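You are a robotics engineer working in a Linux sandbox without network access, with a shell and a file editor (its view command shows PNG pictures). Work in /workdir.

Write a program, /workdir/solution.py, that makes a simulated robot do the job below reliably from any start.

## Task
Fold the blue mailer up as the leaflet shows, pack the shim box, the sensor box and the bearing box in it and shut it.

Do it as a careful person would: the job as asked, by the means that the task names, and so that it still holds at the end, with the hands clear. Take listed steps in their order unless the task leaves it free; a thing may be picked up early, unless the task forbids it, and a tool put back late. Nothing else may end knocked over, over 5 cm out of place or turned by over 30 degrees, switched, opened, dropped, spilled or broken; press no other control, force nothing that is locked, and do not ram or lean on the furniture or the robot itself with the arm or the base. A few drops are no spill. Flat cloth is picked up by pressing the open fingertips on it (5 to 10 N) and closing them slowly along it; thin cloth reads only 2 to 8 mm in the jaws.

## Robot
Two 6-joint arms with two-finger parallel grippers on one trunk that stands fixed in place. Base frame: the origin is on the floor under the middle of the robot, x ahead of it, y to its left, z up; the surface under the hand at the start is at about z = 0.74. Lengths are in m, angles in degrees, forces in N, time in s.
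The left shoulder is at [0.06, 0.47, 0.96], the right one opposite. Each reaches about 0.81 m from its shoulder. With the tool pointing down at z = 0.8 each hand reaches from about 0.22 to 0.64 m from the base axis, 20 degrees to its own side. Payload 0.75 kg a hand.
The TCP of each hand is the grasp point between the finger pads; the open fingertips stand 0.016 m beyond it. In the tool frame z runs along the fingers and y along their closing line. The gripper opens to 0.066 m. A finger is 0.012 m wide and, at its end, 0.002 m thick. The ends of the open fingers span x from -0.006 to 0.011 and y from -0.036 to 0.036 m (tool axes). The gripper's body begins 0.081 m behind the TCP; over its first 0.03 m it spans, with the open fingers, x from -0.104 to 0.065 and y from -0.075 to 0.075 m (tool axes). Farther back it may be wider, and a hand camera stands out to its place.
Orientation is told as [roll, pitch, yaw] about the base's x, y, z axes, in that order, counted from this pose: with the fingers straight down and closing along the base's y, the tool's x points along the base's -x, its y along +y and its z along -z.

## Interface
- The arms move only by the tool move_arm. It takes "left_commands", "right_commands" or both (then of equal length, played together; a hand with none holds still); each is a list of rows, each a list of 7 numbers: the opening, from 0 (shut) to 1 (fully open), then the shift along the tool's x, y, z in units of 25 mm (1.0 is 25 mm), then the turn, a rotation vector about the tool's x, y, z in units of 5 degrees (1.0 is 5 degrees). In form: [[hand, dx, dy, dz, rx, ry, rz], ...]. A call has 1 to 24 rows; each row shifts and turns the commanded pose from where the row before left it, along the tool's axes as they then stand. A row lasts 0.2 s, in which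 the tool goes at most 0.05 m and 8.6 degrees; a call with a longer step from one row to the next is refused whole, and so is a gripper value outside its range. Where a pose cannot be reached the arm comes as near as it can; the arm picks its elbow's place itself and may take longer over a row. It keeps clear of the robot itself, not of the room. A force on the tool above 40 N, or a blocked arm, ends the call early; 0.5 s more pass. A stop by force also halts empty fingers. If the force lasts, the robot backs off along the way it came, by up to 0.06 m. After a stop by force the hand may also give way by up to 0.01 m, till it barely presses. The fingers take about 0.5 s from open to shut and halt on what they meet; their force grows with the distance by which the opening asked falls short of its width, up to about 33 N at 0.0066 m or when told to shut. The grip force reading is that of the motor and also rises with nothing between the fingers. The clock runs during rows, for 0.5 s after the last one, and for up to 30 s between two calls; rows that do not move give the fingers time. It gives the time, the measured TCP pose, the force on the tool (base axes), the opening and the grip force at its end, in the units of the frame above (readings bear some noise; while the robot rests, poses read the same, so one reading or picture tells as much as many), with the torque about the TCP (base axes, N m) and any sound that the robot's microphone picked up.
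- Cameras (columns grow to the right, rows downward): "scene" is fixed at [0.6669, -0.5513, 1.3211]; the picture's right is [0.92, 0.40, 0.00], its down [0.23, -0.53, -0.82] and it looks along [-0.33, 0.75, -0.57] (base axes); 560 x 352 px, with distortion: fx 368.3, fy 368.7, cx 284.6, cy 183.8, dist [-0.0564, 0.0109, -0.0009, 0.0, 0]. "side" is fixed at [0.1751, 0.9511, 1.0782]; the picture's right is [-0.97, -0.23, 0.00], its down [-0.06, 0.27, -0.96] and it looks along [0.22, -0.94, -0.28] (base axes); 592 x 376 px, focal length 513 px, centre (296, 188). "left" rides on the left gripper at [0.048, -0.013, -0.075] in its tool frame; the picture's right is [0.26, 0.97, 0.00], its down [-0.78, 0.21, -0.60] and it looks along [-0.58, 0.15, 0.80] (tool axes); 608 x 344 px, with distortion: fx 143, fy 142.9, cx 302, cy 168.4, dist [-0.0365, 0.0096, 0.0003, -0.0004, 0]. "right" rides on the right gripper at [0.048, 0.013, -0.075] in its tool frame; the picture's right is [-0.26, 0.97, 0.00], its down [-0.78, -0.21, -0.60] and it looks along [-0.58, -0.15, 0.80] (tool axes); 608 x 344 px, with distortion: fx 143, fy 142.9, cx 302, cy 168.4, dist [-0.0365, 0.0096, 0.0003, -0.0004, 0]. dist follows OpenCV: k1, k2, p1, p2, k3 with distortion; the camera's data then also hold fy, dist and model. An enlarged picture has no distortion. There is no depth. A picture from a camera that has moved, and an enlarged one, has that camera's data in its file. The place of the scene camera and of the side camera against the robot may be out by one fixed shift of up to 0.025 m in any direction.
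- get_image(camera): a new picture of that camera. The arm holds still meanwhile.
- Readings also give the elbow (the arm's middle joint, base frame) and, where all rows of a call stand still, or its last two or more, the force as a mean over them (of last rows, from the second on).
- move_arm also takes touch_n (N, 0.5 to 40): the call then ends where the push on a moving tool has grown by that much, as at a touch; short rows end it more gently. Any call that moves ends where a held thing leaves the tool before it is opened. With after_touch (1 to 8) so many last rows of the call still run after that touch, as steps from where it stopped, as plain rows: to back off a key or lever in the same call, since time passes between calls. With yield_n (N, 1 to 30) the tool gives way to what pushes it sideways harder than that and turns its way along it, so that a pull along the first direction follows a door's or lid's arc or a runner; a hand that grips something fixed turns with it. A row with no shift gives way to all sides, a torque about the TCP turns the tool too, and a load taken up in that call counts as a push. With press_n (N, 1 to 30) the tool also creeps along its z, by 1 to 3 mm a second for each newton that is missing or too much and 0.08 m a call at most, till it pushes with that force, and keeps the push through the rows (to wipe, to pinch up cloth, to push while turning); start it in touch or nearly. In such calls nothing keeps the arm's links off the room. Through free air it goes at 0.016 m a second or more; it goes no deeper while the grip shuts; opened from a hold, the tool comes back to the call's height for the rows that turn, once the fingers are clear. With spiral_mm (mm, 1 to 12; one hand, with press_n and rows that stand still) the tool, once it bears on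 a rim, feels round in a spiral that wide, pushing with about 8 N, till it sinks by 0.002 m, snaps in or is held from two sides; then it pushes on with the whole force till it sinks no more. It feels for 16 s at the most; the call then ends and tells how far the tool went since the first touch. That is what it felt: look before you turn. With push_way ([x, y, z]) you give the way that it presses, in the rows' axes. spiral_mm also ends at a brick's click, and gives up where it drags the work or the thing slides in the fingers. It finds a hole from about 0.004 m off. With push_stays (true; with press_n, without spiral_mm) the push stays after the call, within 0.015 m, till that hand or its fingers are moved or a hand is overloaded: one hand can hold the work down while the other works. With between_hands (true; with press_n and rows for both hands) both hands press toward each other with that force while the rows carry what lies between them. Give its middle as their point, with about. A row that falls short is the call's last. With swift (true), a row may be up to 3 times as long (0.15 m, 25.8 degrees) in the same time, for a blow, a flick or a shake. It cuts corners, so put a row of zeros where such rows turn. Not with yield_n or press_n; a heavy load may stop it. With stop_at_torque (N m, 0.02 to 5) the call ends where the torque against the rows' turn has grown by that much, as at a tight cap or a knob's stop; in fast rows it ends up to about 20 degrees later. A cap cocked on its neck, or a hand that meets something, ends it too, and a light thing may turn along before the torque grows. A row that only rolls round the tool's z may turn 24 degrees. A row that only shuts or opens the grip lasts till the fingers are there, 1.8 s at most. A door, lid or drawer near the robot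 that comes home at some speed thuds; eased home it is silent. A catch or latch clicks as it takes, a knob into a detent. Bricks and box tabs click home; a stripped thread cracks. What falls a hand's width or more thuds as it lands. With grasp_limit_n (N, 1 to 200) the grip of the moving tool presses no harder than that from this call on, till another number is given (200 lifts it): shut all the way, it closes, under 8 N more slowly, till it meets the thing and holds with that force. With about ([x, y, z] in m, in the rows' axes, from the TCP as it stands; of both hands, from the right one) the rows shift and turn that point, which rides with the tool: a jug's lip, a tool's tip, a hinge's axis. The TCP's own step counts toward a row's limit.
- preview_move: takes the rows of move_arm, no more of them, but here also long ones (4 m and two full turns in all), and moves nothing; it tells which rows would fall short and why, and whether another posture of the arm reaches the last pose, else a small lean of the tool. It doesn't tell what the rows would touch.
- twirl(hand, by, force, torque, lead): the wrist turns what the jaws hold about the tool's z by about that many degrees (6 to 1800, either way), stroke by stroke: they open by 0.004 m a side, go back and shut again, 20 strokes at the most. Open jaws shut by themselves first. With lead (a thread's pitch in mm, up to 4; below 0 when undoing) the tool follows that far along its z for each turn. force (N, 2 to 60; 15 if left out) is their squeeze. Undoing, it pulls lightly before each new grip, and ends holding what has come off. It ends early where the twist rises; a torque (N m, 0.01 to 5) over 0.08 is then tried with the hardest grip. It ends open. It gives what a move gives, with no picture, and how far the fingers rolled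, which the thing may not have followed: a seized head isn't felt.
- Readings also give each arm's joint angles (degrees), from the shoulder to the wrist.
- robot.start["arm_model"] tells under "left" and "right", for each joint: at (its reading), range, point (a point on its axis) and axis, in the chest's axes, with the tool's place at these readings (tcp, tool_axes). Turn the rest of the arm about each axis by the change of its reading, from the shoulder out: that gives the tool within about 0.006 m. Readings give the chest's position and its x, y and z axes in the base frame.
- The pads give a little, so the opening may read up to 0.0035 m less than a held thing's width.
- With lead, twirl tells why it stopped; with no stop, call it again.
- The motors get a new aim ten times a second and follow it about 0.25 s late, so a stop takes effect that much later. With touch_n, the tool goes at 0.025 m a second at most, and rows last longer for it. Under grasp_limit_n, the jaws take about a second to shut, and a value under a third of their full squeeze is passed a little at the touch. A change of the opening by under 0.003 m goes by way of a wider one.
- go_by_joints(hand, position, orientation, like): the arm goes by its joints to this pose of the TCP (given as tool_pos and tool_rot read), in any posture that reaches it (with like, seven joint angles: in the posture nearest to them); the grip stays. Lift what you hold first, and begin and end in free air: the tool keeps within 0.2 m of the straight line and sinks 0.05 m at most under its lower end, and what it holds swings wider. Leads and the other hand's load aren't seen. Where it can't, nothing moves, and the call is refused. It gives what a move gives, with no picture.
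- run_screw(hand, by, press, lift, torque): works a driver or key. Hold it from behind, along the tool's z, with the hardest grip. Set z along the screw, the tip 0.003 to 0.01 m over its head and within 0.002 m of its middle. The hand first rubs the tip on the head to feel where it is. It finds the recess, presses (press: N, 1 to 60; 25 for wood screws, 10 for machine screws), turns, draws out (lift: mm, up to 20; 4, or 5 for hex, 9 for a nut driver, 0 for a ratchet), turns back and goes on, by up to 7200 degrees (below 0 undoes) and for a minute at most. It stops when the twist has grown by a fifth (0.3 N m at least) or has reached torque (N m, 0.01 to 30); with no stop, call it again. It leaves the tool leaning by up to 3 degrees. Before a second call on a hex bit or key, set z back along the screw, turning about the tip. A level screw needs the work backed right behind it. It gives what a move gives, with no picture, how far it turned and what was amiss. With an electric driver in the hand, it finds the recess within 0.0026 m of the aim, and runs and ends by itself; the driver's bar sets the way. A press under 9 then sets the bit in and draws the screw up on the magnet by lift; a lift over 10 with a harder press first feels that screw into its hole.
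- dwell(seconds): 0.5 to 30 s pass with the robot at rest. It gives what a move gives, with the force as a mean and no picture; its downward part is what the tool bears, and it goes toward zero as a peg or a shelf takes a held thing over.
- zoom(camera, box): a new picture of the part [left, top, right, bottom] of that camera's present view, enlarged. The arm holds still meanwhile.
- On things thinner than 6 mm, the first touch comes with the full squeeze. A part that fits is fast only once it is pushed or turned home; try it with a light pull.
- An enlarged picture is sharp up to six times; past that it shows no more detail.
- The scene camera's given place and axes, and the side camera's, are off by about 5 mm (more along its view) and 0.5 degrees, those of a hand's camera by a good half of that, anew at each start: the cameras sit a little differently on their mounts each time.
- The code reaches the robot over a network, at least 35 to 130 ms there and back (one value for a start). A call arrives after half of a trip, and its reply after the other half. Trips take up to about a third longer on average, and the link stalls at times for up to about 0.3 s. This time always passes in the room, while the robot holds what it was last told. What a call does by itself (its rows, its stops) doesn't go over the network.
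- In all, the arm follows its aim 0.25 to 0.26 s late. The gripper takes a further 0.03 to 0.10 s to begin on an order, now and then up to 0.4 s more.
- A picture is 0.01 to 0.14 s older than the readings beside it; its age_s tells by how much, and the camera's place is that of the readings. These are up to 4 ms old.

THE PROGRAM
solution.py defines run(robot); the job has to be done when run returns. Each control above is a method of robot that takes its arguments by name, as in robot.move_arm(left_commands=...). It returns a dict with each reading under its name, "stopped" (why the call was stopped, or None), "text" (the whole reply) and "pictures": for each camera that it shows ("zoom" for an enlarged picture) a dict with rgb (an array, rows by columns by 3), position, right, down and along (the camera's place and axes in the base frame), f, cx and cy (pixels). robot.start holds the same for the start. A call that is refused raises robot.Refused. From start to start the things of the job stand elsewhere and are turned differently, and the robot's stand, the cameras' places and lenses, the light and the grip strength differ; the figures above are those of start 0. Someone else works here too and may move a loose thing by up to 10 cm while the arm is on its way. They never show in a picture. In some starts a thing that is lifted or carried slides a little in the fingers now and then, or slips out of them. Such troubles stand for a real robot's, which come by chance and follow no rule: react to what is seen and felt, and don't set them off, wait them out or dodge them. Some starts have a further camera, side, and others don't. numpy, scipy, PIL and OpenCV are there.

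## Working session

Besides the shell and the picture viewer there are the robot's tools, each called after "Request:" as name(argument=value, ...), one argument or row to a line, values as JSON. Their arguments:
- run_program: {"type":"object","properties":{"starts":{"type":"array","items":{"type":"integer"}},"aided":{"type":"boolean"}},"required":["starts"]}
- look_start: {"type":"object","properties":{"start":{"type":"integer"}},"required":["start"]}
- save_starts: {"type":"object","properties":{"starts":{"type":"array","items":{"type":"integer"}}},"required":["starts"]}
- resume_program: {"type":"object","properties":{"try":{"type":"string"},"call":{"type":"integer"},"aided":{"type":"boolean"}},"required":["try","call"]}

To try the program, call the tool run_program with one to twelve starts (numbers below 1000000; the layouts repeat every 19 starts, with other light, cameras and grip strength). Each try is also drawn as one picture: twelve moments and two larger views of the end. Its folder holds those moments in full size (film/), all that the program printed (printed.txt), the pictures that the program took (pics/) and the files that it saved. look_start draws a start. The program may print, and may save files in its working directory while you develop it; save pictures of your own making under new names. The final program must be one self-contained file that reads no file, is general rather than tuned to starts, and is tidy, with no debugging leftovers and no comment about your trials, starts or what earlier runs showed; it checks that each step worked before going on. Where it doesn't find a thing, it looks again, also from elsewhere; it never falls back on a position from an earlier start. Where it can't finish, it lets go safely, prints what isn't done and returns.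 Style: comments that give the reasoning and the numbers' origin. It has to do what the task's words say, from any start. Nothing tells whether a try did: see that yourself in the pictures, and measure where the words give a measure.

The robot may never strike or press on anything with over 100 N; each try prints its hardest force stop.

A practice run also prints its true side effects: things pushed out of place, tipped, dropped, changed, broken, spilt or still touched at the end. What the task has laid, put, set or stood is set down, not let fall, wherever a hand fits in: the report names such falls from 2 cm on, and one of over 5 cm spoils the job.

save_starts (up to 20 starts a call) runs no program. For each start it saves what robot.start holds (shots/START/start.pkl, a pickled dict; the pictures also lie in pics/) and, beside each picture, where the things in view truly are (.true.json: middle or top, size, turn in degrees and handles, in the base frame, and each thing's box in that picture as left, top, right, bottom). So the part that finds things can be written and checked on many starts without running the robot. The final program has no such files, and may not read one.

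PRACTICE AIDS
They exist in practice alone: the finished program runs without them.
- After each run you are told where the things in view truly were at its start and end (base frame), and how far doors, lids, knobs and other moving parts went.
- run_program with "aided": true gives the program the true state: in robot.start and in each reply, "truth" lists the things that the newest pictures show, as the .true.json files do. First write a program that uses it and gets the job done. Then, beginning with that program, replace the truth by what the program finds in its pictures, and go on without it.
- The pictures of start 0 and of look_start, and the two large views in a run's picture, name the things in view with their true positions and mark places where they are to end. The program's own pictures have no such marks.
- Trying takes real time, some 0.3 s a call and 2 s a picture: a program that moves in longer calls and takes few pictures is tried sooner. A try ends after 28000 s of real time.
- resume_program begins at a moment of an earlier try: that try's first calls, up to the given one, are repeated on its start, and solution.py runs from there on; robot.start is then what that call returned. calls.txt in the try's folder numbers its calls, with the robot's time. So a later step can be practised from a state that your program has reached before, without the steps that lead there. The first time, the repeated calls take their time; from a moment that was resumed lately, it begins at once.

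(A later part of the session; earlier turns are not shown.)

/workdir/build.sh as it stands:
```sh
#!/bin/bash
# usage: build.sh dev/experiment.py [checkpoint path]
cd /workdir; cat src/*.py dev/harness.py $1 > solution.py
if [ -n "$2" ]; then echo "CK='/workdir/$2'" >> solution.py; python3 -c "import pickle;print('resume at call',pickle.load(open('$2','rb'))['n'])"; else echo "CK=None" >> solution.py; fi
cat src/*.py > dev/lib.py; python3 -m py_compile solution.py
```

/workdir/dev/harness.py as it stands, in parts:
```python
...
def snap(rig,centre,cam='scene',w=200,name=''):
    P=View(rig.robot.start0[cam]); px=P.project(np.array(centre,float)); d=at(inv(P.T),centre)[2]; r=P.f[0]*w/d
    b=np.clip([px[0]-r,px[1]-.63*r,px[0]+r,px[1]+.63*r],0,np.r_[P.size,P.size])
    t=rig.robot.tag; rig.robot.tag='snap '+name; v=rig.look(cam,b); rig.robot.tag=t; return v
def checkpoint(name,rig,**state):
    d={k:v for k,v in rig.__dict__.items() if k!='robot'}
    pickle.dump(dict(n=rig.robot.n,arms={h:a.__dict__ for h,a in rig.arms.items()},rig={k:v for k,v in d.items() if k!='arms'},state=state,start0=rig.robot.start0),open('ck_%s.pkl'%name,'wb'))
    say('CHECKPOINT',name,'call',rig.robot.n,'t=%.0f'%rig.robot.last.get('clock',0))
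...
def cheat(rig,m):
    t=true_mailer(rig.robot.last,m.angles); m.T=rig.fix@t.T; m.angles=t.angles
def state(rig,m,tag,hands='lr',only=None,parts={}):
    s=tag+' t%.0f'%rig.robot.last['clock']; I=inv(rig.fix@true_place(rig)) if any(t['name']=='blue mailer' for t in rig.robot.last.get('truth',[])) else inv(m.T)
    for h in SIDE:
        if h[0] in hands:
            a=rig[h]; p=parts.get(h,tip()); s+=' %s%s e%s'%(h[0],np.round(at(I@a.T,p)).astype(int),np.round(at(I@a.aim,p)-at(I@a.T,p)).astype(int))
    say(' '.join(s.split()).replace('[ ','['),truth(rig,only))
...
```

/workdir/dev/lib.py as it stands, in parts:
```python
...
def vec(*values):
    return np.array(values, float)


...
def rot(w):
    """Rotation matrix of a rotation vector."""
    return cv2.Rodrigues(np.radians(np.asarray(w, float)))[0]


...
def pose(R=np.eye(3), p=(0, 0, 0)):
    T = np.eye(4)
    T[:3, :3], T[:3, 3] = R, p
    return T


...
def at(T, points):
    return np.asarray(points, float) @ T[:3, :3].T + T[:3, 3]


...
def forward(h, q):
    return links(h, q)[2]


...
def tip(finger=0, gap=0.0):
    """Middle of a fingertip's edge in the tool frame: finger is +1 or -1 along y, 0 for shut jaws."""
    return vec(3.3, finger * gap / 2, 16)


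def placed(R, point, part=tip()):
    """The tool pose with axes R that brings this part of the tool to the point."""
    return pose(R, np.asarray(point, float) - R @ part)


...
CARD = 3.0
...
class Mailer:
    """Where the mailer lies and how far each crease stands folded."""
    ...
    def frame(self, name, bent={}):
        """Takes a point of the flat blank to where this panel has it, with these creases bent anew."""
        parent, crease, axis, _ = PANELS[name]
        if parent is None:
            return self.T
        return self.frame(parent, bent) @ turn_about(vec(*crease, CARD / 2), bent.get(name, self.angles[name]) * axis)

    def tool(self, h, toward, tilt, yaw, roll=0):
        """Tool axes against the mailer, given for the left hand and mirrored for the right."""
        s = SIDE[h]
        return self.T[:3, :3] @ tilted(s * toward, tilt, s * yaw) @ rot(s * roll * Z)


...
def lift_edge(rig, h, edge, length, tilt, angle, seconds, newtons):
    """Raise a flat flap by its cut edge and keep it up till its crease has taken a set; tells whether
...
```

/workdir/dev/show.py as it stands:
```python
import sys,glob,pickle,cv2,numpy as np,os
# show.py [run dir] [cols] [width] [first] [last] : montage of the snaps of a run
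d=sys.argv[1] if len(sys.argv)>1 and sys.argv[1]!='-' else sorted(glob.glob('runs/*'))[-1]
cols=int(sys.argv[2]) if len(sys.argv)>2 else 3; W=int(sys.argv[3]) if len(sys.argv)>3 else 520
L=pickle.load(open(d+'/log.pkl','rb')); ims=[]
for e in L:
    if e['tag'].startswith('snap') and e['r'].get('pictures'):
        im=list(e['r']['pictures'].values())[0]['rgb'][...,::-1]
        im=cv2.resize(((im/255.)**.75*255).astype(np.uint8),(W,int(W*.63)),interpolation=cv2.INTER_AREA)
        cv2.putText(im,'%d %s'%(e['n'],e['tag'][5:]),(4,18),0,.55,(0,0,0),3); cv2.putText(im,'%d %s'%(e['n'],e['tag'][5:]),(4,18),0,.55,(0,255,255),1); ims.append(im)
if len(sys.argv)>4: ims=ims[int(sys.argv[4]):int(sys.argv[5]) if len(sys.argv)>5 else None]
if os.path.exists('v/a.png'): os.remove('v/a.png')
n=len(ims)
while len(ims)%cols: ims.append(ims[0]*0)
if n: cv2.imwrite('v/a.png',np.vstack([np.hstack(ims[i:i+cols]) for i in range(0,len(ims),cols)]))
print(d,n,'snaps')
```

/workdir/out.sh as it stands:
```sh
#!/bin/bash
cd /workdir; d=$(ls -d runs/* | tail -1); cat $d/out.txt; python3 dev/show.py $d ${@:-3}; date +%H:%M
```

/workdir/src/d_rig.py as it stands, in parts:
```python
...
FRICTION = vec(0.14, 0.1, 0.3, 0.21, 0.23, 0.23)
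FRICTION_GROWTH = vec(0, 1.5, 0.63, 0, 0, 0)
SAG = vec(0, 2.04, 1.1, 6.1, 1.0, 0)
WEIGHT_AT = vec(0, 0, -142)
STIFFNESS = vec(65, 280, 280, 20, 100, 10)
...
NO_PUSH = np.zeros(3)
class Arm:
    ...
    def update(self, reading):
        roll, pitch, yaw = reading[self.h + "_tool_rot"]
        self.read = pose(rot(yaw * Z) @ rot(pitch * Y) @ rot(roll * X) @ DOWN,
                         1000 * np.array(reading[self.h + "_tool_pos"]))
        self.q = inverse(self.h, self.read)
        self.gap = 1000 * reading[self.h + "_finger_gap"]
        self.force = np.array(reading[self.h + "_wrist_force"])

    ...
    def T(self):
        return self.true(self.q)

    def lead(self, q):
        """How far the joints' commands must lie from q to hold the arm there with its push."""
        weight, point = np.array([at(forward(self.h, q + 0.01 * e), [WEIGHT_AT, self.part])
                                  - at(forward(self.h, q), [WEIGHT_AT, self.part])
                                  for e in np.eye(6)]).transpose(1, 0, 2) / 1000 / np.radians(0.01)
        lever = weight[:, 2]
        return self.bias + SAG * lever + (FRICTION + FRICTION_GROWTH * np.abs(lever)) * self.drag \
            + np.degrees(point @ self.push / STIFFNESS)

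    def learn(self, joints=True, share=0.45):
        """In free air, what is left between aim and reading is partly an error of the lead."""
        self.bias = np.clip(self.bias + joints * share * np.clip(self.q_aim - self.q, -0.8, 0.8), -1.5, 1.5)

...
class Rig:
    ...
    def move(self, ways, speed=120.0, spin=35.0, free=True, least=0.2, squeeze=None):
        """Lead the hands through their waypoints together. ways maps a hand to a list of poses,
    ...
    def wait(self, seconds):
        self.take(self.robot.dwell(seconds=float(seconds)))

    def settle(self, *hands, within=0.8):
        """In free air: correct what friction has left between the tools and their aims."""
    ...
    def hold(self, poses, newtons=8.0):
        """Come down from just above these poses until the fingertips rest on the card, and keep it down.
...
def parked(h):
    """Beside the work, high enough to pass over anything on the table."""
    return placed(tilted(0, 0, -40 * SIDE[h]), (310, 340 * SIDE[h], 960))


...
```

```bash
cd /workdir && python3 - <<'E'
p='src/d_rig.py'; s=open(p).read()
a=s.index('    def lead(self, q)'); b=s.index('    def learn(')
s=s[:a]+'''    def levers(self, q, point):
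        """How far this point of the tool goes for each joint, in metres per radian."""
        here = at(forward(self.h, q), point)
        return np.array([at(forward(self.h, q + 0.01 * e), point) - here for e in np.eye(6)]) / np.radians(10)

    def give(self, way):
        """How far the pushing part gives way to a force along this direction, in mm per newton."""
        return 1000 * ((self.levers(self.q, self.part) @ way) ** 2 / STIFFNESS).sum()

    def lead(self, q):
        """How far the joints' commands must lie from q to hold the arm there with its push."""
        lever = self.levers(q, WEIGHT_AT)[:, 2]
        return self.bias + SAG * lever + (FRICTION + FRICTION_GROWTH * np.abs(lever)) * self.drag \\
            + np.degrees(self.levers(q, self.part) @ self.push / STIFFNESS)

'''+s[b:]
open(p,'w').write(s)
E
cat > dev/x8.py <<'E'
def experiment(rig,m):
    d=m; m=Mailer(np.eye(4)); m.__dict__.update(d)
    h='left'; a=rig[h]; part=tip(1,66); P={h:part}
    grip=placed(m.tool('right',5,33,-85),at(m.T,(5,-10,CARD+1.5)))
    for attempt in range(3):
        ok=lift_edge(rig,h,m.T@pose(rot(90*Z),(92,142.5,0)),52.5,None,24,5,5.5); state(rig,m,'lifted %d'%ok,'l',parts=P)
        if ok: break
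    else: return
    cheat(rig,m)
    def to(th,r,y,tilt,roll,toward=-90,z=0): return placed(m.tool(h,toward,tilt,toward+90,roll),at(m.frame('back wall',{'back wall':th}),(56.5+r,y,z)),part)
    rig.move({h:[to(0,48,155,30,0,z=25),to(0,48,152,60,0,z=10),to(0,48,150,60,0,z=3)]},80); rig.settle(h); state(rig,m,'before','l',parts=P)
    rig.move({'right':[(pose(p=60*Z)@grip,0)]},200,50); rig.hold({'right':grip},14); cheat(rig,m); state(rig,m,'held')
    checkpoint('pried',rig,m=m.__dict__)
    a.part=part
    rig.move({h:[to(0,52,125,60,0,z=3),(to(0,52,88,60,0,z=3),66,m.T[:3,:3]@vec(0,-1.5,0))]},30,free=False); state(rig,m,'in','l',parts=P)
    F=0
    for th,tilt,roll,toward in ((12,65,5,-90),(25,72,20,-95),(40,75,35,-100),(50,76,45,-100),(60,76,55,-100),(70,75,65,-98),(80,74,75,-96),(90,73,85,-95),(98,72,92,-95))+((98,72,92,-95),)*4:
        n=m.frame('back wall',{'back wall':th})[:3,2]
        rig.move({h:[(to(th,55,84,tilt,roll,toward),66,F*n+m.T[:3,:3]@vec(0,-1,0))]},30,20,free=False)
        if th==98: rig.wait(2)
        F+=.7*(n@(at(a.aim,part)-at(a.T,part)))/a.give(n); state(rig,m,'th %d F%.1f give%.1f'%(th,F,a.give(n)),parts=P)
        if th in (40,90): snap(rig,at(m.T,(80,80,40)),'side',200); snap(rig,at(m.T,(80,0,40)),'scene',250)
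    checkpoint('b95',rig,m=m.__dict__)
    for th,tilt,roll,toward in ((80,74,75,-96),(60,76,55,-100),(45,75,40,-100)):
        rig.move({h:[(to(th,55,84,tilt,roll,toward),66,NO_PUSH)]},30,20,free=False); state(rig,m,'back %d'%th,'l',parts=P)
    rig.move({h:[to(45,55,170,75,40,-100)]},60,free=False); state(rig,m,'out','l',parts=P)
    rig.move({h:[(pose(p=100*Z)@a.aim),(parked(h),0)]},120); a.part=tip(); cheat(rig,m)
    checkpoint('b50',rig,m=m.__dict__)
E
./build.sh dev/x8.py runs/022_start1/ck_shifted.pkl
```

```text
resume at call 37
```

Request:
resume_program(
  try="022_start1",
  call=37,
  aided=true,
)

```text
start 1: the program ran to its end; ended at 120 s after 45 calls; force stops 0; side effects: spares box is still touched; picture: runs/030_start1/film.png
truly, at the start (base frame, m): blue mailer middle [0.298, -0.024, 0.741], turned -61.0 degrees; shim box middle [0.337, 0.45, 0.748], turned 135.0 degrees; blue mailer inside top [0.301, -0.022, 0.743], turned -61.0 degrees; sensor box middle [0.496, 0.313, 0.748], turned 99.0 degrees; bearing box middle [0.226, -0.379, 0.748], turned 143.0 degrees; blue mailer left lid wing middle [0.407, 0.16, 0.741], turned to 0.0 degrees (shut 90.0, open 0.0); blue mailer left back ear middle [0.323, 0.121, 0.741], turned to 0.0 degrees (shut 90.0, open 0.0); blue mailer right outer wall middle [0.36, -0.138, 0.741], turned to -0.0 degrees (shut 90.0, open 0.0); blue mailer right wall top middle [0.379, -0.173, 0.741], turned to 0.0 degrees (shut 90.0, open 0.0); blue mailer right front ear middle [0.272, -0.169, 0.741], turned to -0.0 degrees (shut 90.0, open 0.0); blue mailer right back ear middle [0.433, -0.081, 0.741], turned to 0.0 degrees (shut 90.0, open 0.0); blue mailer left inner wall middle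 [0.198, 0.16, 0.741], turned to 0.0 degrees (shut 90.0, open 0.0); blue mailer right inner wall middle [0.398, -0.207, 0.741], turned to 0.0 degrees (shut 90.0, open 0.0); blue mailer front wall middle [0.216, -0.068, 0.741], turned to -0.0 degrees (shut 90.0, open 0.0); blue mailer left wall top middle [0.216, 0.125, 0.741], turned to 0.0 degrees (shut 90.0, open 0.0); blue mailer back wall middle [0.379, 0.021, 0.741], turned to -0.0 degrees (shut 90.0, open 0.0)
truly, at the end (base frame, m): blue mailer middle [0.333, -0.008, 0.741], turned -85.0 degrees; shim box middle [0.337, 0.45, 0.748], turned 135.0 degrees; blue mailer inside top [0.337, -0.008, 0.743], turned -85.0 degrees; sensor box middle [0.496, 0.313, 0.748], turned 99.0 degrees; bearing box middle [0.226, -0.379, 0.748], turned 143.0 degrees; blue mailer back wall middle [0.412, -0.002, 0.77], turned to 52.0 degrees (shut 90.0, open 0.0); blue mailer front wall middle [0.241, -0.015, 0.742], turned to 0.1 degrees (shut 90.0, open 0.0); blue mailer right outer wall middle [0.344, -0.138, 0.742], turned to 0.1 degrees (shut 90.0, open 0.0); blue mailer left outer wall middle [0.323, 0.122, 0.741], turned to 0.0 degrees (shut 90.0, open 0.0); blue mailer right back ear middle [0.42, -0.117, 0.769], turned to 0.1 degrees (shut 90.0, open 0.0); blue mailer left back ear middle [0.399, 0.113, 0.772], turned to 9.3 degrees (shut 90.0, open 0.0); blue mailer right front ear middle [0.251, -0.13, 0.742], turned to 0.0 degrees (shut 90.0, open 0.0); blue mailer left front ear middle [0.233, 0.1, 0.742], turned to 0.1 degrees (shut 90.0, open 0.0); blue mailer lid middle [0.468, 0.003, 0.843], turned to 0.6 degrees (shut 90.0, open 0.0); blue mailer right wall top middle [0.347, -0.177, 0.742], turned to 0.2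 degrees (shut 90.0, open 0.0); blue mailer left wall top middle [0.32, 0.161, 0.742], turned to 0.1 degrees (shut 90.0, open 0.0)
truly, parts that move: blue mailer left lid wing turns from 90 (shut) to 0 (open) degrees: 0 at the start, 0 to 0.2 on the way, 0.2 at the end; blue mailer left back ear turns from 90 (shut) to 0 (open) degrees: 0 at the start, 0 to 25.1 on the way, 9.3 at the end; blue mailer right outer wall turns from 90 (shut) to 0 (open) degrees: -0 at the start, -0 to 0.1 on the way, 0.1 at the end; blue mailer right wall top turns from 90 (shut) to 0 (open) degrees: 0 at the start, 0 to 0.3 on the way, 0.2 at the end; blue mailer right front ear turns from 90 (shut) to 0 (open) degrees: -0 at the start, -0 to -0 on the way, 0 at the end; blue mailer right back ear turns from 90 (shut) to 0 (open) degrees: 0 at the start, 0 to 0.1 on the way, 0.1 at the end; blue mailer left inner wall turns from 90 (shut) to 0 (open) degrees: 0 at the start, 0 to 0 on the way, 0 at the end; blue mailer right inner wall turns from 90 (shut) to 0 (open) degrees: 0 at the start, 0 to 0 on the way, -0 at the end
```

```bash
cd /workdir && ./out.sh 2
```

```text
lifted 1 t67 l[91 153 39] e[-1 0 -1] M(335,-7,1 y5 t0) Lbe=7
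before t72 l[104 149 3] e[0 1 0] M(335,-7,1 y5 t0) Lbe=7
held t79 l[104 133 32] e[0 0 -1] r[4 -8 2] e[0 0 0] M(335,-7,0 y5 t0) Lbe=7
CHECKPOINT pried call 54 t=79
in t82 l[110 93 2] e[-2 -3 1] M(335,-8,0 y4 t0) B=2 lid=-2 Lbe=24
th 12 F2.3 give1.4 t83 l[110 91 7] e[-1 -4 5] r[4 -8 2] e[0 1 0] M(336,-8,0 y4 t0) B=6 lid=-7 Lbe=25
th 25 F3.9 give1.4 t84 l[106 91 20] e[-2 -3 3] r[4 -8 2] e[0 2 0] M(336,-8,0 y3 t0) B=21 Lbe=17
th 40 F4.8 give1.8 t86 l[99 91 34] e[-2 -3 1] r[4 -8 2] e[0 2 0] M(336,-9,0 y3 t0) B=38 Lbe=13
th 50 F5.9 give2.3 t87 l[94 91 41] e[-3 -2 2] r[4 -8 2] e[0 2 0] M(336,-9,0 y3 t0) B=46 Lbe=12
th 60 F6.3 give2.9 t88 l[85 91 48] e[-2 -3 1] r[4 -8 2] e[0 2 0] M(336,-9,0 y3 t0) B=58 Lbe=12
th 70 F6.5 give3.6 t90 l[75 91 53] e[-1 -3 0] r[4 -8 2] e[0 2 0] M(336,-9,0 y3 t0) B=70 Lbe=13
th 80 F6.4 give4.2 t91 l[65 91 56] e[1 -3 0] r[4 -8 2] e[0 2 0] M(336,-9,0 y3 t0) B=81 Lbe=13
th 90 F4.7 give4.7 t92 l[47 82 55] e[11 4 1] r[4 -7 2] e[1 1 0] M(334,-8,0 y4 t0) B=102 lid=1 Lbe=10
th 98 F3.7 give4.8 t96 l[45 82 55] e[7 3 1] r[4 -8 2] e[2 1 0] M(333,-8,0 y5 t0) B=102 lid=1 Lbe=10
th 98 F2.7 give4.8 t99 l[46 82 55] e[7 3 1] r[4 -8 2] e[2 1 0] M(333,-8,0 y5 t0) B=102 lid=1 Lbe=9
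th 98 F1.9 give4.8 t102 l[47 82 56] e[6 3 1] r[4 -8 2] e[2 1 0] M(333,-8,0 y5 t0) B=101 lid=1 Lbe=9
th 98 F1.3 give4.8 t105 l[48 82 57] e[4 3 -1] r[4 -8 2] e[2 1 0] M(333,-8,0 y5 t0) B=99 lid=1 Lbe=9
th 98 F0.8 give4.8 t109 l[48 82 57] e[4 3 -1] r[4 -8 2] e[2 1 0] M(333,-8,0 y5 t0) B=99 lid=1 Lbe=9
CHECKPOINT b95 call 77 t=109
back 80 t110 l[72 84 56] e[-2 0 -1] M(333,-8,0 y5 t0) B=75 lid=1 Lbe=9
back 60 t112 l[86 85 49] e[1 0 -1] M(333,-8,0 y5 t0) B=59 Lbe=9
back 45 t113 l[99 84 41] e[0 1 -1] M(333,-8,0 y5 t0) B=52 Lbe=9
out t115 l[100 169 40] e[-2 2 0] M(333,-8,0 y5 t0) B=52 Lbe=9
CHECKPOINT b50 call 82 t=120
runs/030_start1 4 snaps
07:38
```

```bash
cd /workdir && cat > dev/x14.py <<'E'
def experiment(rig,m):
    d=m; m=Mailer(np.eye(4)); m.__dict__.update(d)
    h='left'; a=rig[h]
    def to(th,r=150): return placed(m.tool(h,-45,32,-45),at(m.frame('back wall',{'back wall':th}),(56.5+r,62,CARD)))
    rig.move({h:[pose(p=(0,60,60))@to(64),to(62)]},150); state(rig,m,'above','l')
    for th in (45,35,25,15):
        rig.move({h:[to(th)]},40,free=False); state(rig,m,'th %d'%th,'l')
    for i in range(4): rig.wait(3); state(rig,m,'wait','l')
    snap(rig,at(m.T,(120,40,40)),'side',250)
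    rig.move({h:[to(40),to(64)]},80); state(rig,m,'off','l'); rig.wait(5); state(rig,m,'off','l')
E
./build.sh dev/x14.py runs/030_start1/ck_b50.pkl
```

```text
resume at call 82
```

Request:
resume_program(
  try="030_start1",
  call=82,
  aided=true,
)

```text
start 1: the program ran to its end; ended at 151 s after 12 calls; force stops 0; side effects: spares box is still touched; picture: runs/031_start1/film.png
truly, at the start (base frame, m): blue mailer middle [0.298, -0.024, 0.741], turned -61.0 degrees; shim box middle [0.337, 0.45, 0.748], turned 135.0 degrees; blue mailer inside top [0.301, -0.022, 0.743], turned -61.0 degrees; sensor box middle [0.496, 0.313, 0.748], turned 99.0 degrees; bearing box middle [0.226, -0.379, 0.748], turned 143.0 degrees; blue mailer left lid wing middle [0.407, 0.16, 0.741], turned to 0.0 degrees (shut 90.0, open 0.0); blue mailer left back ear middle [0.323, 0.121, 0.741], turned to 0.0 degrees (shut 90.0, open 0.0); blue mailer right outer wall middle [0.36, -0.138, 0.741], turned to -0.0 degrees (shut 90.0, open 0.0); blue mailer right wall top middle [0.379, -0.173, 0.741], turned to 0.0 degrees (shut 90.0, open 0.0); blue mailer right front ear middle [0.272, -0.169, 0.741], turned to -0.0 degrees (shut 90.0, open 0.0); blue mailer right back ear middle [0.433, -0.081, 0.741], turned to 0.0 degrees (shut 90.0, open 0.0); blue mailer left inner wall middle [0.198, 0.16, 0.741], turned to 0.0 degrees (shut 90.0, open 0.0); blue mailer right inner wall middle [0.398, -0.207, 0.741], turned to 0.0 degrees (shut 90.0, open 0.0); blue mailer front wall middle [0.216, -0.068, 0.741], turned to -0.0 degrees (shut 90.0, open 0.0); blue mailer left wall top middle [0.216, 0.125, 0.741], turned to 0.0 degrees (shut 90.0, open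 0.0); blue mailer back wall middle [0.379, 0.021, 0.741], turned to -0.0 degrees (shut 90.0, open 0.0)
truly, at the end (base frame, m): blue mailer middle [0.333, -0.008, 0.741], turned -85.0 degrees; shim box middle [0.337, 0.45, 0.748], turned 135.0 degrees; blue mailer inside top [0.337, -0.008, 0.743], turned -85.0 degrees; sensor box middle [0.496, 0.313, 0.748], turned 99.0 degrees; bearing box middle [0.226, -0.379, 0.748], turned 143.0 degrees; blue mailer front wall middle [0.241, -0.015, 0.742], turned to 0.1 degrees (shut 90.0, open 0.0); blue mailer back wall middle [0.424, -0.001, 0.754], turned to 20.3 degrees (shut 90.0, open 0.0); blue mailer right outer wall middle [0.344, -0.137, 0.742], turned to 0.1 degrees (shut 90.0, open 0.0); blue mailer left lid wing middle [0.5, 0.115, 0.784], turned to 0.2 degrees (shut 90.0, open 0.0); blue mailer left outer wall middle [0.323, 0.122, 0.741], turned to 0.0 degrees (shut 90.0, open 0.0); blue mailer lid middle [0.51, 0.006, 0.784], turned to -1.7 degrees (shut 90.0, open 0.0); blue mailer right front ear middle [0.251, -0.13, 0.742], turned to 0.0 degrees (shut 90.0, open 0.0); blue mailer right back ear middle [0.431, -0.116, 0.754], turned to 0.1 degrees (shut 90.0, open 0.0); blue mailer left back ear middle [0.412, 0.114, 0.757], turned to 9.3 degrees (shut 90.0, open 0.0); blue mailer left front ear middle [0.233, 0.1, 0.742], turned to 0.1 degrees (shut 90.0, open 0.0); blue mailer right wall top middle [0.347, -0.177, 0.742], turned to 0.2 degrees (shut 90.0, open 0.0)
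truly, parts that move: blue mailer left lid wing turns from 90 (shut) to 0 (open) degrees: 0 at the start, 0 to 0.2 on the way, 0.2 at the end; blue mailer left back ear turns from 90 (shut) to 0 (open) degrees: 0 at the start, 0 to 25.1 on the way, 9.3 at the end; blue mailer right outer wall turns from 90 (shut) to 0 (open) degrees: -0 at the start, -0 to 0.1 on the way, 0.1 at the end; blue mailer right wall top turns from 90 (shut) to 0 (open) degrees: 0 at the start, 0 to 0.3 on the way, 0.2 at the end; blue mailer right front ear turns from 90 (shut) to 0 (open) degrees: -0 at the start, -0 to -0 on the way, 0 at the end; blue mailer right back ear turns from 90 (shut) to 0 (open) degrees: 0 at the start, 0 to 0.1 on the way, 0.1 at the end; blue mailer left inner wall turns from 90 (shut) to 0 (open) degrees: 0 at the start, 0 to 0 on the way, 0 at the end; blue mailer right inner wall turns from 90 (shut) to 0 (open) degrees: 0 at the start, 0 to 0 on the way, -0 at the end
```

```bash
cd /workdir && ./out.sh 2
```

```text
above t123 l[125 60 134] e[1 2 1] M(333,-8,0 y5 t0) B=52 tuck=-1 Lbe=9
th 45 t124 l[159 62 109] e[2 0 0] M(333,-8,0 y5 t0) B=45 tuck=-1 Lbe=9
th 35 t126 l[176 60 91] e[3 2 -2] M(333,-8,0 y5 t0) B=36 lid=-1 tuck=-1 Lbe=9
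th 25 t127 l[189 60 67] e[3 2 -1] M(333,-8,0 y5 t0) B=26 lid=-2 tuck=-1 Lbe=9
th 15 t128 l[199 61 42] e[2 1 0] M(333,-8,0 y5 t0) B=15 lid=-2 tuck=-1 Lbe=9
wait t132 l[200 60 43] e[1 2 -1] M(333,-8,0 y5 t0) B=15 lid=-2 tuck=-1 Lbe=9
wait t136 l[200 60 43] e[1 2 -1] M(333,-8,0 y5 t0) B=15 lid=-2 tuck=-1 Lbe=9
wait t139 l[201 60 42] e[0 2 -1] M(333,-8,0 y5 t0) B=15 lid=-2 tuck=-1 Lbe=9
wait t143 l[201 60 42] e[0 2 -1] M(333,-8,0 y5 t0) B=15 lid=-2 tuck=-1 Lbe=9
off t145 l[118 61 138] e[3 1 -1] M(333,-8,0 y5 t0) B=20 lid=-2 Lbe=9
off t151 l[117 62 139] e[4 0 -2] M(333,-8,0 y5 t0) B=20 lid=-2 Lbe=9
runs/031_start1 1 snaps
07:43
```

```bash
cd /workdir; ls; ls dev src; wc -l src/*.py dev/*.py; cat build.sh out.sh
```

```text
__pycache__
build.sh
dev
out.sh
pics
runs
shots
solution.py
src
start0
v
dev:
an3.py
an3b.py
blank0.py
e1.py
e2.py
env1.py
fit1.py
fit2.py
fit3.py
fit4.py
fit5.py
fitf.py
fitf2.py
fitf3.py
fitf4.py
fitf5.py
fitk.py
harness.py
kin.py
lib.py
model.py
p1.py
p2.py
p3.py
plan.py
plot.py
rig0.py
show.py
tr.py
v
vis0.py
x1.py
x10.py
x11.py
x12.py
x13.py
x14.py
x2.py
x3.py
x4.py
x5.py
x6.py
x7.py
x8.py
x9.py

src:
a_geom.py
b_camera.py
c_blank.py
d_rig.py
e_fold.py
   153 src/a_geom.py
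   112 src/b_camera.py
   139 src/c_blank.py
   233 src/d_rig.py
    65 src/e_fold.py
     9 dev/an3.py
     8 dev/an3b.py
    73 dev/blank0.py
    27 dev/e1.py
    17 dev/e2.py
    11 dev/env1.py
    48 dev/fit1.py
    66 dev/fit2.py
    25 dev/fit3.py
    19 dev/fit4.py
    32 dev/fit5.py
    27 dev/fitf.py
    18 dev/fitf2.py
    31 dev/fitf3.py
     7 dev/fitf4.py
    30 dev/fitf5.py
    29 dev/fitk.py
    96 dev/harness.py
    43 dev/kin.py
   702 dev/lib.py
    99 dev/model.py
    10 dev/p1.py
     9 dev/p2.py
     8 dev/p3.py
    70 dev/plan.py
    14 dev/plot.py
    39 dev/rig0.py
    16 dev/show.py
    17 dev/tr.py
     8 dev/vis0.py
    21 dev/x1.py
    13 dev/x10.py
    27 dev/x11.py
    10 dev/x12.py
    36 dev/x13.py
    10 dev/x14.py
    28 dev/x2.py
    18 dev/x3.py
    38 dev/x4.py
    21 dev/x5.py
    39 dev/x6.py
    23 dev/x7.py
    28 dev/x8.py
    15 dev/x9.py
  2637 total
#!/bin/bash
# usage: build.sh dev/experiment.py [checkpoint path]
cd /workdir; cat src/*.py dev/harness.py $1 > solution.py
if [ -n "$2" ]; then echo "CK='/workdir/$2'" >> solution.py; python3 -c "import pickle;print('resume at call',pickle.load(open('$2','rb'))['n'])"; else echo "CK=None" >> solution.py; fi
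cat src/*.py > dev/lib.py; python3 -m py_compile solution.py
#!/bin/bash
cd /workdir; d=$(ls -d runs/* | tail -1); cat $d/out.txt; python3 dev/show.py $d ${@:-3}; date +%H:%M
```

```bash
cd /workdir; cat src/a_geom.py src/b_camera.py
```

```text
import cv2
import numpy as np
from scipy.ndimage import map_coordinates
from scipy.optimize import least_squares

# All lengths are in mm and all angles in degrees; the robot's metres are converted on the way in.
SIDE = {"left": 1, "right": -1}
OTHER = {"left": "right", "right": "left"}
TABLE = 740.0
X, Y, Z = np.eye(3)


class GiveUp(Exception):
    """A step did not work and cannot be put right."""


# ---------------------------------------------------------------- geometry

def vec(*values):
    return np.array(values, float)


def unit(v):
    return np.asarray(v, float) / np.linalg.norm(v)


def sind(a):
    return np.sin(np.radians(a))


def cosd(a):
    return np.cos(np.radians(a))


def wrap(a):
    return (a + 180) % 360 - 180


def rot(w):
    """Rotation matrix of a rotation vector."""
    return cv2.Rodrigues(np.radians(np.asarray(w, float)))[0]


def rotvec(R):
    return np.degrees(cv2.Rodrigues(np.ascontiguousarray(R[:3, :3]))[0].ravel())


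def pose(R=np.eye(3), p=(0, 0, 0)):
    T = np.eye(4)
    T[:3, :3], T[:3, 3] = R, p
    return T


def inv(T):
    return pose(T[:3, :3].T, -T[:3, :3].T @ T[:3, 3])


def at(T, points):
    return np.asarray(points, float) @ T[:3, :3].T + T[:3, 3]


def nudge(x):
    """Small pose from a shift and a rotation vector."""
    return pose(rot(x[3:6]), x[:3])


def apart(A, B):
    """Shift and rotation vector that lead from pose A to pose B, in A's axes."""
    D = inv(A) @ B
    return np.r_[D[:3, 3], rotvec(D)]


def turn_about(point, w):
    R = rot(w)
    return pose(R, point - R @ point)


def blend(A, B, t):
    return pose(A[:3, :3] @ rot(t * apart(A, B)[3:]), A[:3, 3] + t * (B[:3, 3] - A[:3, 3]))


def on_table(x, y, yaw):
    return pose(rot(yaw * Z), (x, y, TABLE))


def heading(T):
    return np.degrees(np.arctan2(T[1, 0], T[0, 0]))


# ---------------------------------------------------------------- arm kinematics

DOWN = np.diag([-1.0, 1, -1])           # the tool's axes at roll = pitch = yaw = 0
# From robot.start["arm_model"] with all joints turned back to zero: the arm then stands
# straight up, with a 59.5 mm crank at the elbow.
CRANK, UPPER, FORE, HAND = 59.5, 300.0, 300.0, 199.7
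LIMITS = np.array([[-175, 175], [-104, 70], [2, 178], [-175, 175], [-105, 126], [-175, 175]])


def shoulder(h):
    return vec(60, 470 * SIDE[h], 960)


def links(h, q):
    """Elbow, wrist and tool pose at the six joint angles q."""
    s = -SIDE[h]
    R = rot(s * q[0] * Z) @ rot(q[1] * Y)
    elbow = shoulder(h) + R @ (CRANK, 0, UPPER)
    R = R @ rot(q[2] * Y)
    wrist = elbow + FORE * R[:, 2]
    R = R @ rot(s * q[3] * Z) @ rot(q[4] * Y) @ rot(s * q[5] * Z)
    return elbow, wrist, pose(R, wrist + HAND * R[:, 2])


def forward(h, q):
    return links(h, q)[2]


def inverse(h, T):
    """Joint angles for a tool pose, elbow up and wrist bent down; at full stretch if it is too far."""
    s, R = -SIDE[h], T[:3, :3]
    w = T[:3, 3] - HAND * R[:, 2] - shoulder(h)
    upper, crank = np.hypot(CRANK, UPPER), np.arctan2(CRANK, UPPER)
    bend = np.arccos(np.clip((w @ w - upper ** 2 - FORE ** 2) / (2 * upper * FORE), -1, 1))
    rise = np.arctan2(FORE * np.sin(bend), upper + FORE * np.cos(bend))
    q1, q2, q3 = np.degrees([np.arctan2(w[1], w[0]),
                             np.arctan2(np.hypot(w[0], w[1]), w[2]) - rise - crank, bend + crank])
    M = (rot(q1 * Z) @ rot((q2 + q3) * Y)).T @ R
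    q4, q5, q6 = np.degrees([np.arctan2(M[1, 2], M[0, 2]), np.arccos(np.clip(M[2, 2], -1, 1)),
                             np.arctan2(M[2, 1], -M[2, 0])])
    return vec(s * q1, q2, q3, s * q4, q5, s * q6)


def slack(h, T):
    """Degrees to the nearest joint limit, to a straight elbow or to a straight wrist."""
    q = inverse(h, T)
    return min((q - LIMITS[:, 0]).min(), (LIMITS[:, 1] - q).min(), q[2] - 15, q[4] - 8)


def tilted(toward, tilt, yaw):
    """Tool axes: pointing down with this yaw, then swung by tilt so that the fingers point
    toward that compass direction."""
    return rot(tilt * vec(sind(toward), -cosd(toward), 0)) @ rot(yaw * Z) @ DOWN


def tip(finger=0, gap=0.0):
    """Middle of a fingertip's edge in the tool frame: finger is +1 or -1 along y, 0 for shut jaws."""
    return vec(3.3, finger * gap / 2, 16)


def placed(R, point, part=tip()):
    """The tool pose with axes R that brings this part of the tool to the point."""
    return pose(R, np.asarray(point, float) - R @ part)


# ---------------------------------------------------------------- cameras

def mount(h):
    """The hand camera's nominal pose in the tool frame (mean of the camera data against the tool pose)."""
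    along = unit((-0.577, 0.1528 * SIDE[h], 0.8024))
    right = unit(np.cross(along, Z))
    right *= np.sign(right[1])
    return pose(np.array([right, np.cross(along, right), along]).T, (48, -12.7 * SIDE[h], -74.5))


class View:
    """A picture with its lens and the camera's pose T (x right, y down, z along the view)."""

    def __init__(self, picture):
        self.rgb = np.asarray(picture["rgb"])
        self.f = vec(picture["f"], picture.get("fy", picture["f"]))
        self.centre = vec(picture["cx"], picture["cy"])
        self.dist = np.asarray(picture.get("dist", np.zeros(5)), float)
        axes = np.array([picture["right"], picture["down"], picture["along"]], float).T
        self.T = pose(rot(rotvec(axes)), 1000 * np.asarray(picture["position"], float))
        self.size = vec(*self.rgb.shape[1::-1])

    def project(self, points, T=None):
        d = at(inv(self.T if T is None else T), points)
        x, y = [d[..., k] / np.maximum(d[..., 2], 1) for k in (0, 1)]
        k1, k2, p1, p2, k3 = self.dist
        r = np.minimum(x * x + y * y, 9)
        bent = np.stack([x * k + 2 * p1 * x * y + p2 * (r + 2 * x * x),
                         y * k + p1 * (r + 2 * y * y) + 2 * p2 * x * y], -1)
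        return self.centre + self.f * bent

    def within(self, px, margin=3):
        return ((px > margin) & (px < self.size - 1 - margin)).all(-1)

    def sample(self, px):
        """Red, green and blue at these pixels."""
        return [map_coordinates(self.rgb[..., c], [px[..., 1], px[..., 0]], np.float32, order=1, mode="nearest")
                for c in range(3)]

    def across(self, points, tangents, outward, T=None):
        """Pixels of points on edges, with the edges' outward normals in the picture."""
        px = self.project(points, T)
        d = self.project(points + 0.1 * tangents, T) - px
        n = np.c_[-d[:, 1], d[:, 0]] / (np.linalg.norm(d, axis=1)[:, None] + 1e-12)
        out = self.project(points + 0.1 * outward, T) - px
        return px, n * np.sign((out * n).sum(1))[:, None]

    def from_above(self, grid):
        """The colours that the picture shows at a grid of points; black where they are out of view."""
        px = self.project(grid).astype(np.float32)
        px[at(inv(self.T), grid)[..., 2] < 20] = -9
        return cv2.remap(self.rgb, px[..., 0], px[..., 1], cv2.INTER_LINEAR).astype(np.float32)


def steepest(level, allowed, steps, reach, least):
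    """Offset of the strongest rise along each profile, to a fraction of a pixel, and whether there is one."""
    rise = np.zeros_like(level)
    rise[:, 2:-2] = level[:, 4:] - level[:, :-4]
    score = np.where(allowed, rise, 0) * np.exp(-0.8 * (steps / reach) ** 2)
    rows = np.arange(len(level))[:, None]
    best = np.clip(score.argmax(1), 4, len(steps) - 5)[:, None]
    near = best + np.arange(-3, 4)
    weight = np.maximum(rise[rows, near] - 0.4 * rise[rows, best], 0)
    return (weight * steps[near]).sum(1) / (weight.sum(1) + 1e-9), score[rows, best][:, 0] > least


def refine(errors, x, spread, scale, rounds=4):
    """Robust Gauss-Newton fit of x (prior: zero, give or take spread); returns x and its information."""
    for _ in range(rounds):
        r = errors(x)
        J = np.array([(errors(x + 1e-3 * e) - r) / 1e-3 for e in np.eye(len(x))]).T
        weight = (1 + (r / scale) ** 2) ** -1.5 / (2 * scale) ** 2
        info = J.T @ (J * weight[:, None]) + np.diag(spread ** -2.0)
        x = x - np.linalg.solve(info, J.T @ (weight * r) + x / spread ** 2)
    return x, info


# Corners of the +y fingertip when shut, triangulated from hand pictures at several openings:
# the two ends of the chisel edge, the outer corner, and points up the outer and the far inner edge.
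FINGER = np.array([[8, 0.1, 16], [-1.4, 0, 15.7], [8.1, 2.4, 16], [15.7, 17.1, -20], [-14.1, 3.5, -20]])


def finger_edges(gap):
    rows = [np.array([FINGER[a] + t * (FINGER[b] - FINGER[a]) + Y * gap / 2, unit(FINGER[b] - FINGER[a]), out])
            * (1, side, 1)
            for side in (1, -1)
            for a, b, count, out in ((0, 1, 4, (0, -1, 1)), (2, 3, 10, (1, 1, 1)), (1, 4, 10, (-1, -1, 1)))
            for t in (np.arange(count) + 0.7) / (count + 0.4)]
    return np.array(rows).transpose(1, 0, 2)


def find_mount(h, views, gap):
    """The camera's true pose in the tool frame, from the outline of the open black fingers."""
    points, tangents, outward = finger_edges(gap)
    x = np.zeros(6)
    for reach in (10, 6, 3, 2):
        found = []
        for view in views:
            px, n = view.across(points, tangents, outward, mount(h) @ nudge(x))
            steps = np.arange(-reach - 3, reach + 3.1, 0.5)
            level = np.max(view.sample(px[:, None] + steps[:, None] * n[:, None]), axis=0)
            allowed = np.zeros(level.shape, bool)
            allowed[:, 6:-6] = (level[:, :-12] < 0.6 * level[:, 12:]) & (level[:, 12:] > 80)
            offset, ok = steepest(level, allowed, steps, 2 * reach, 15)
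            found.append((points[ok], (px + offset[:, None] * n)[ok], n[ok]))
        P, seen, n = map(np.concatenate, zip(*found))
        x, _ = refine(lambda x: ((views[0].project(P, mount(h) @ nudge(x)) - seen) * n).sum(1),
                      x, vec(3, 3, 5, 0.2, 0.2, 0.2), max(0.4, reach / 4))
    return mount(h) @ nudge(x)
```

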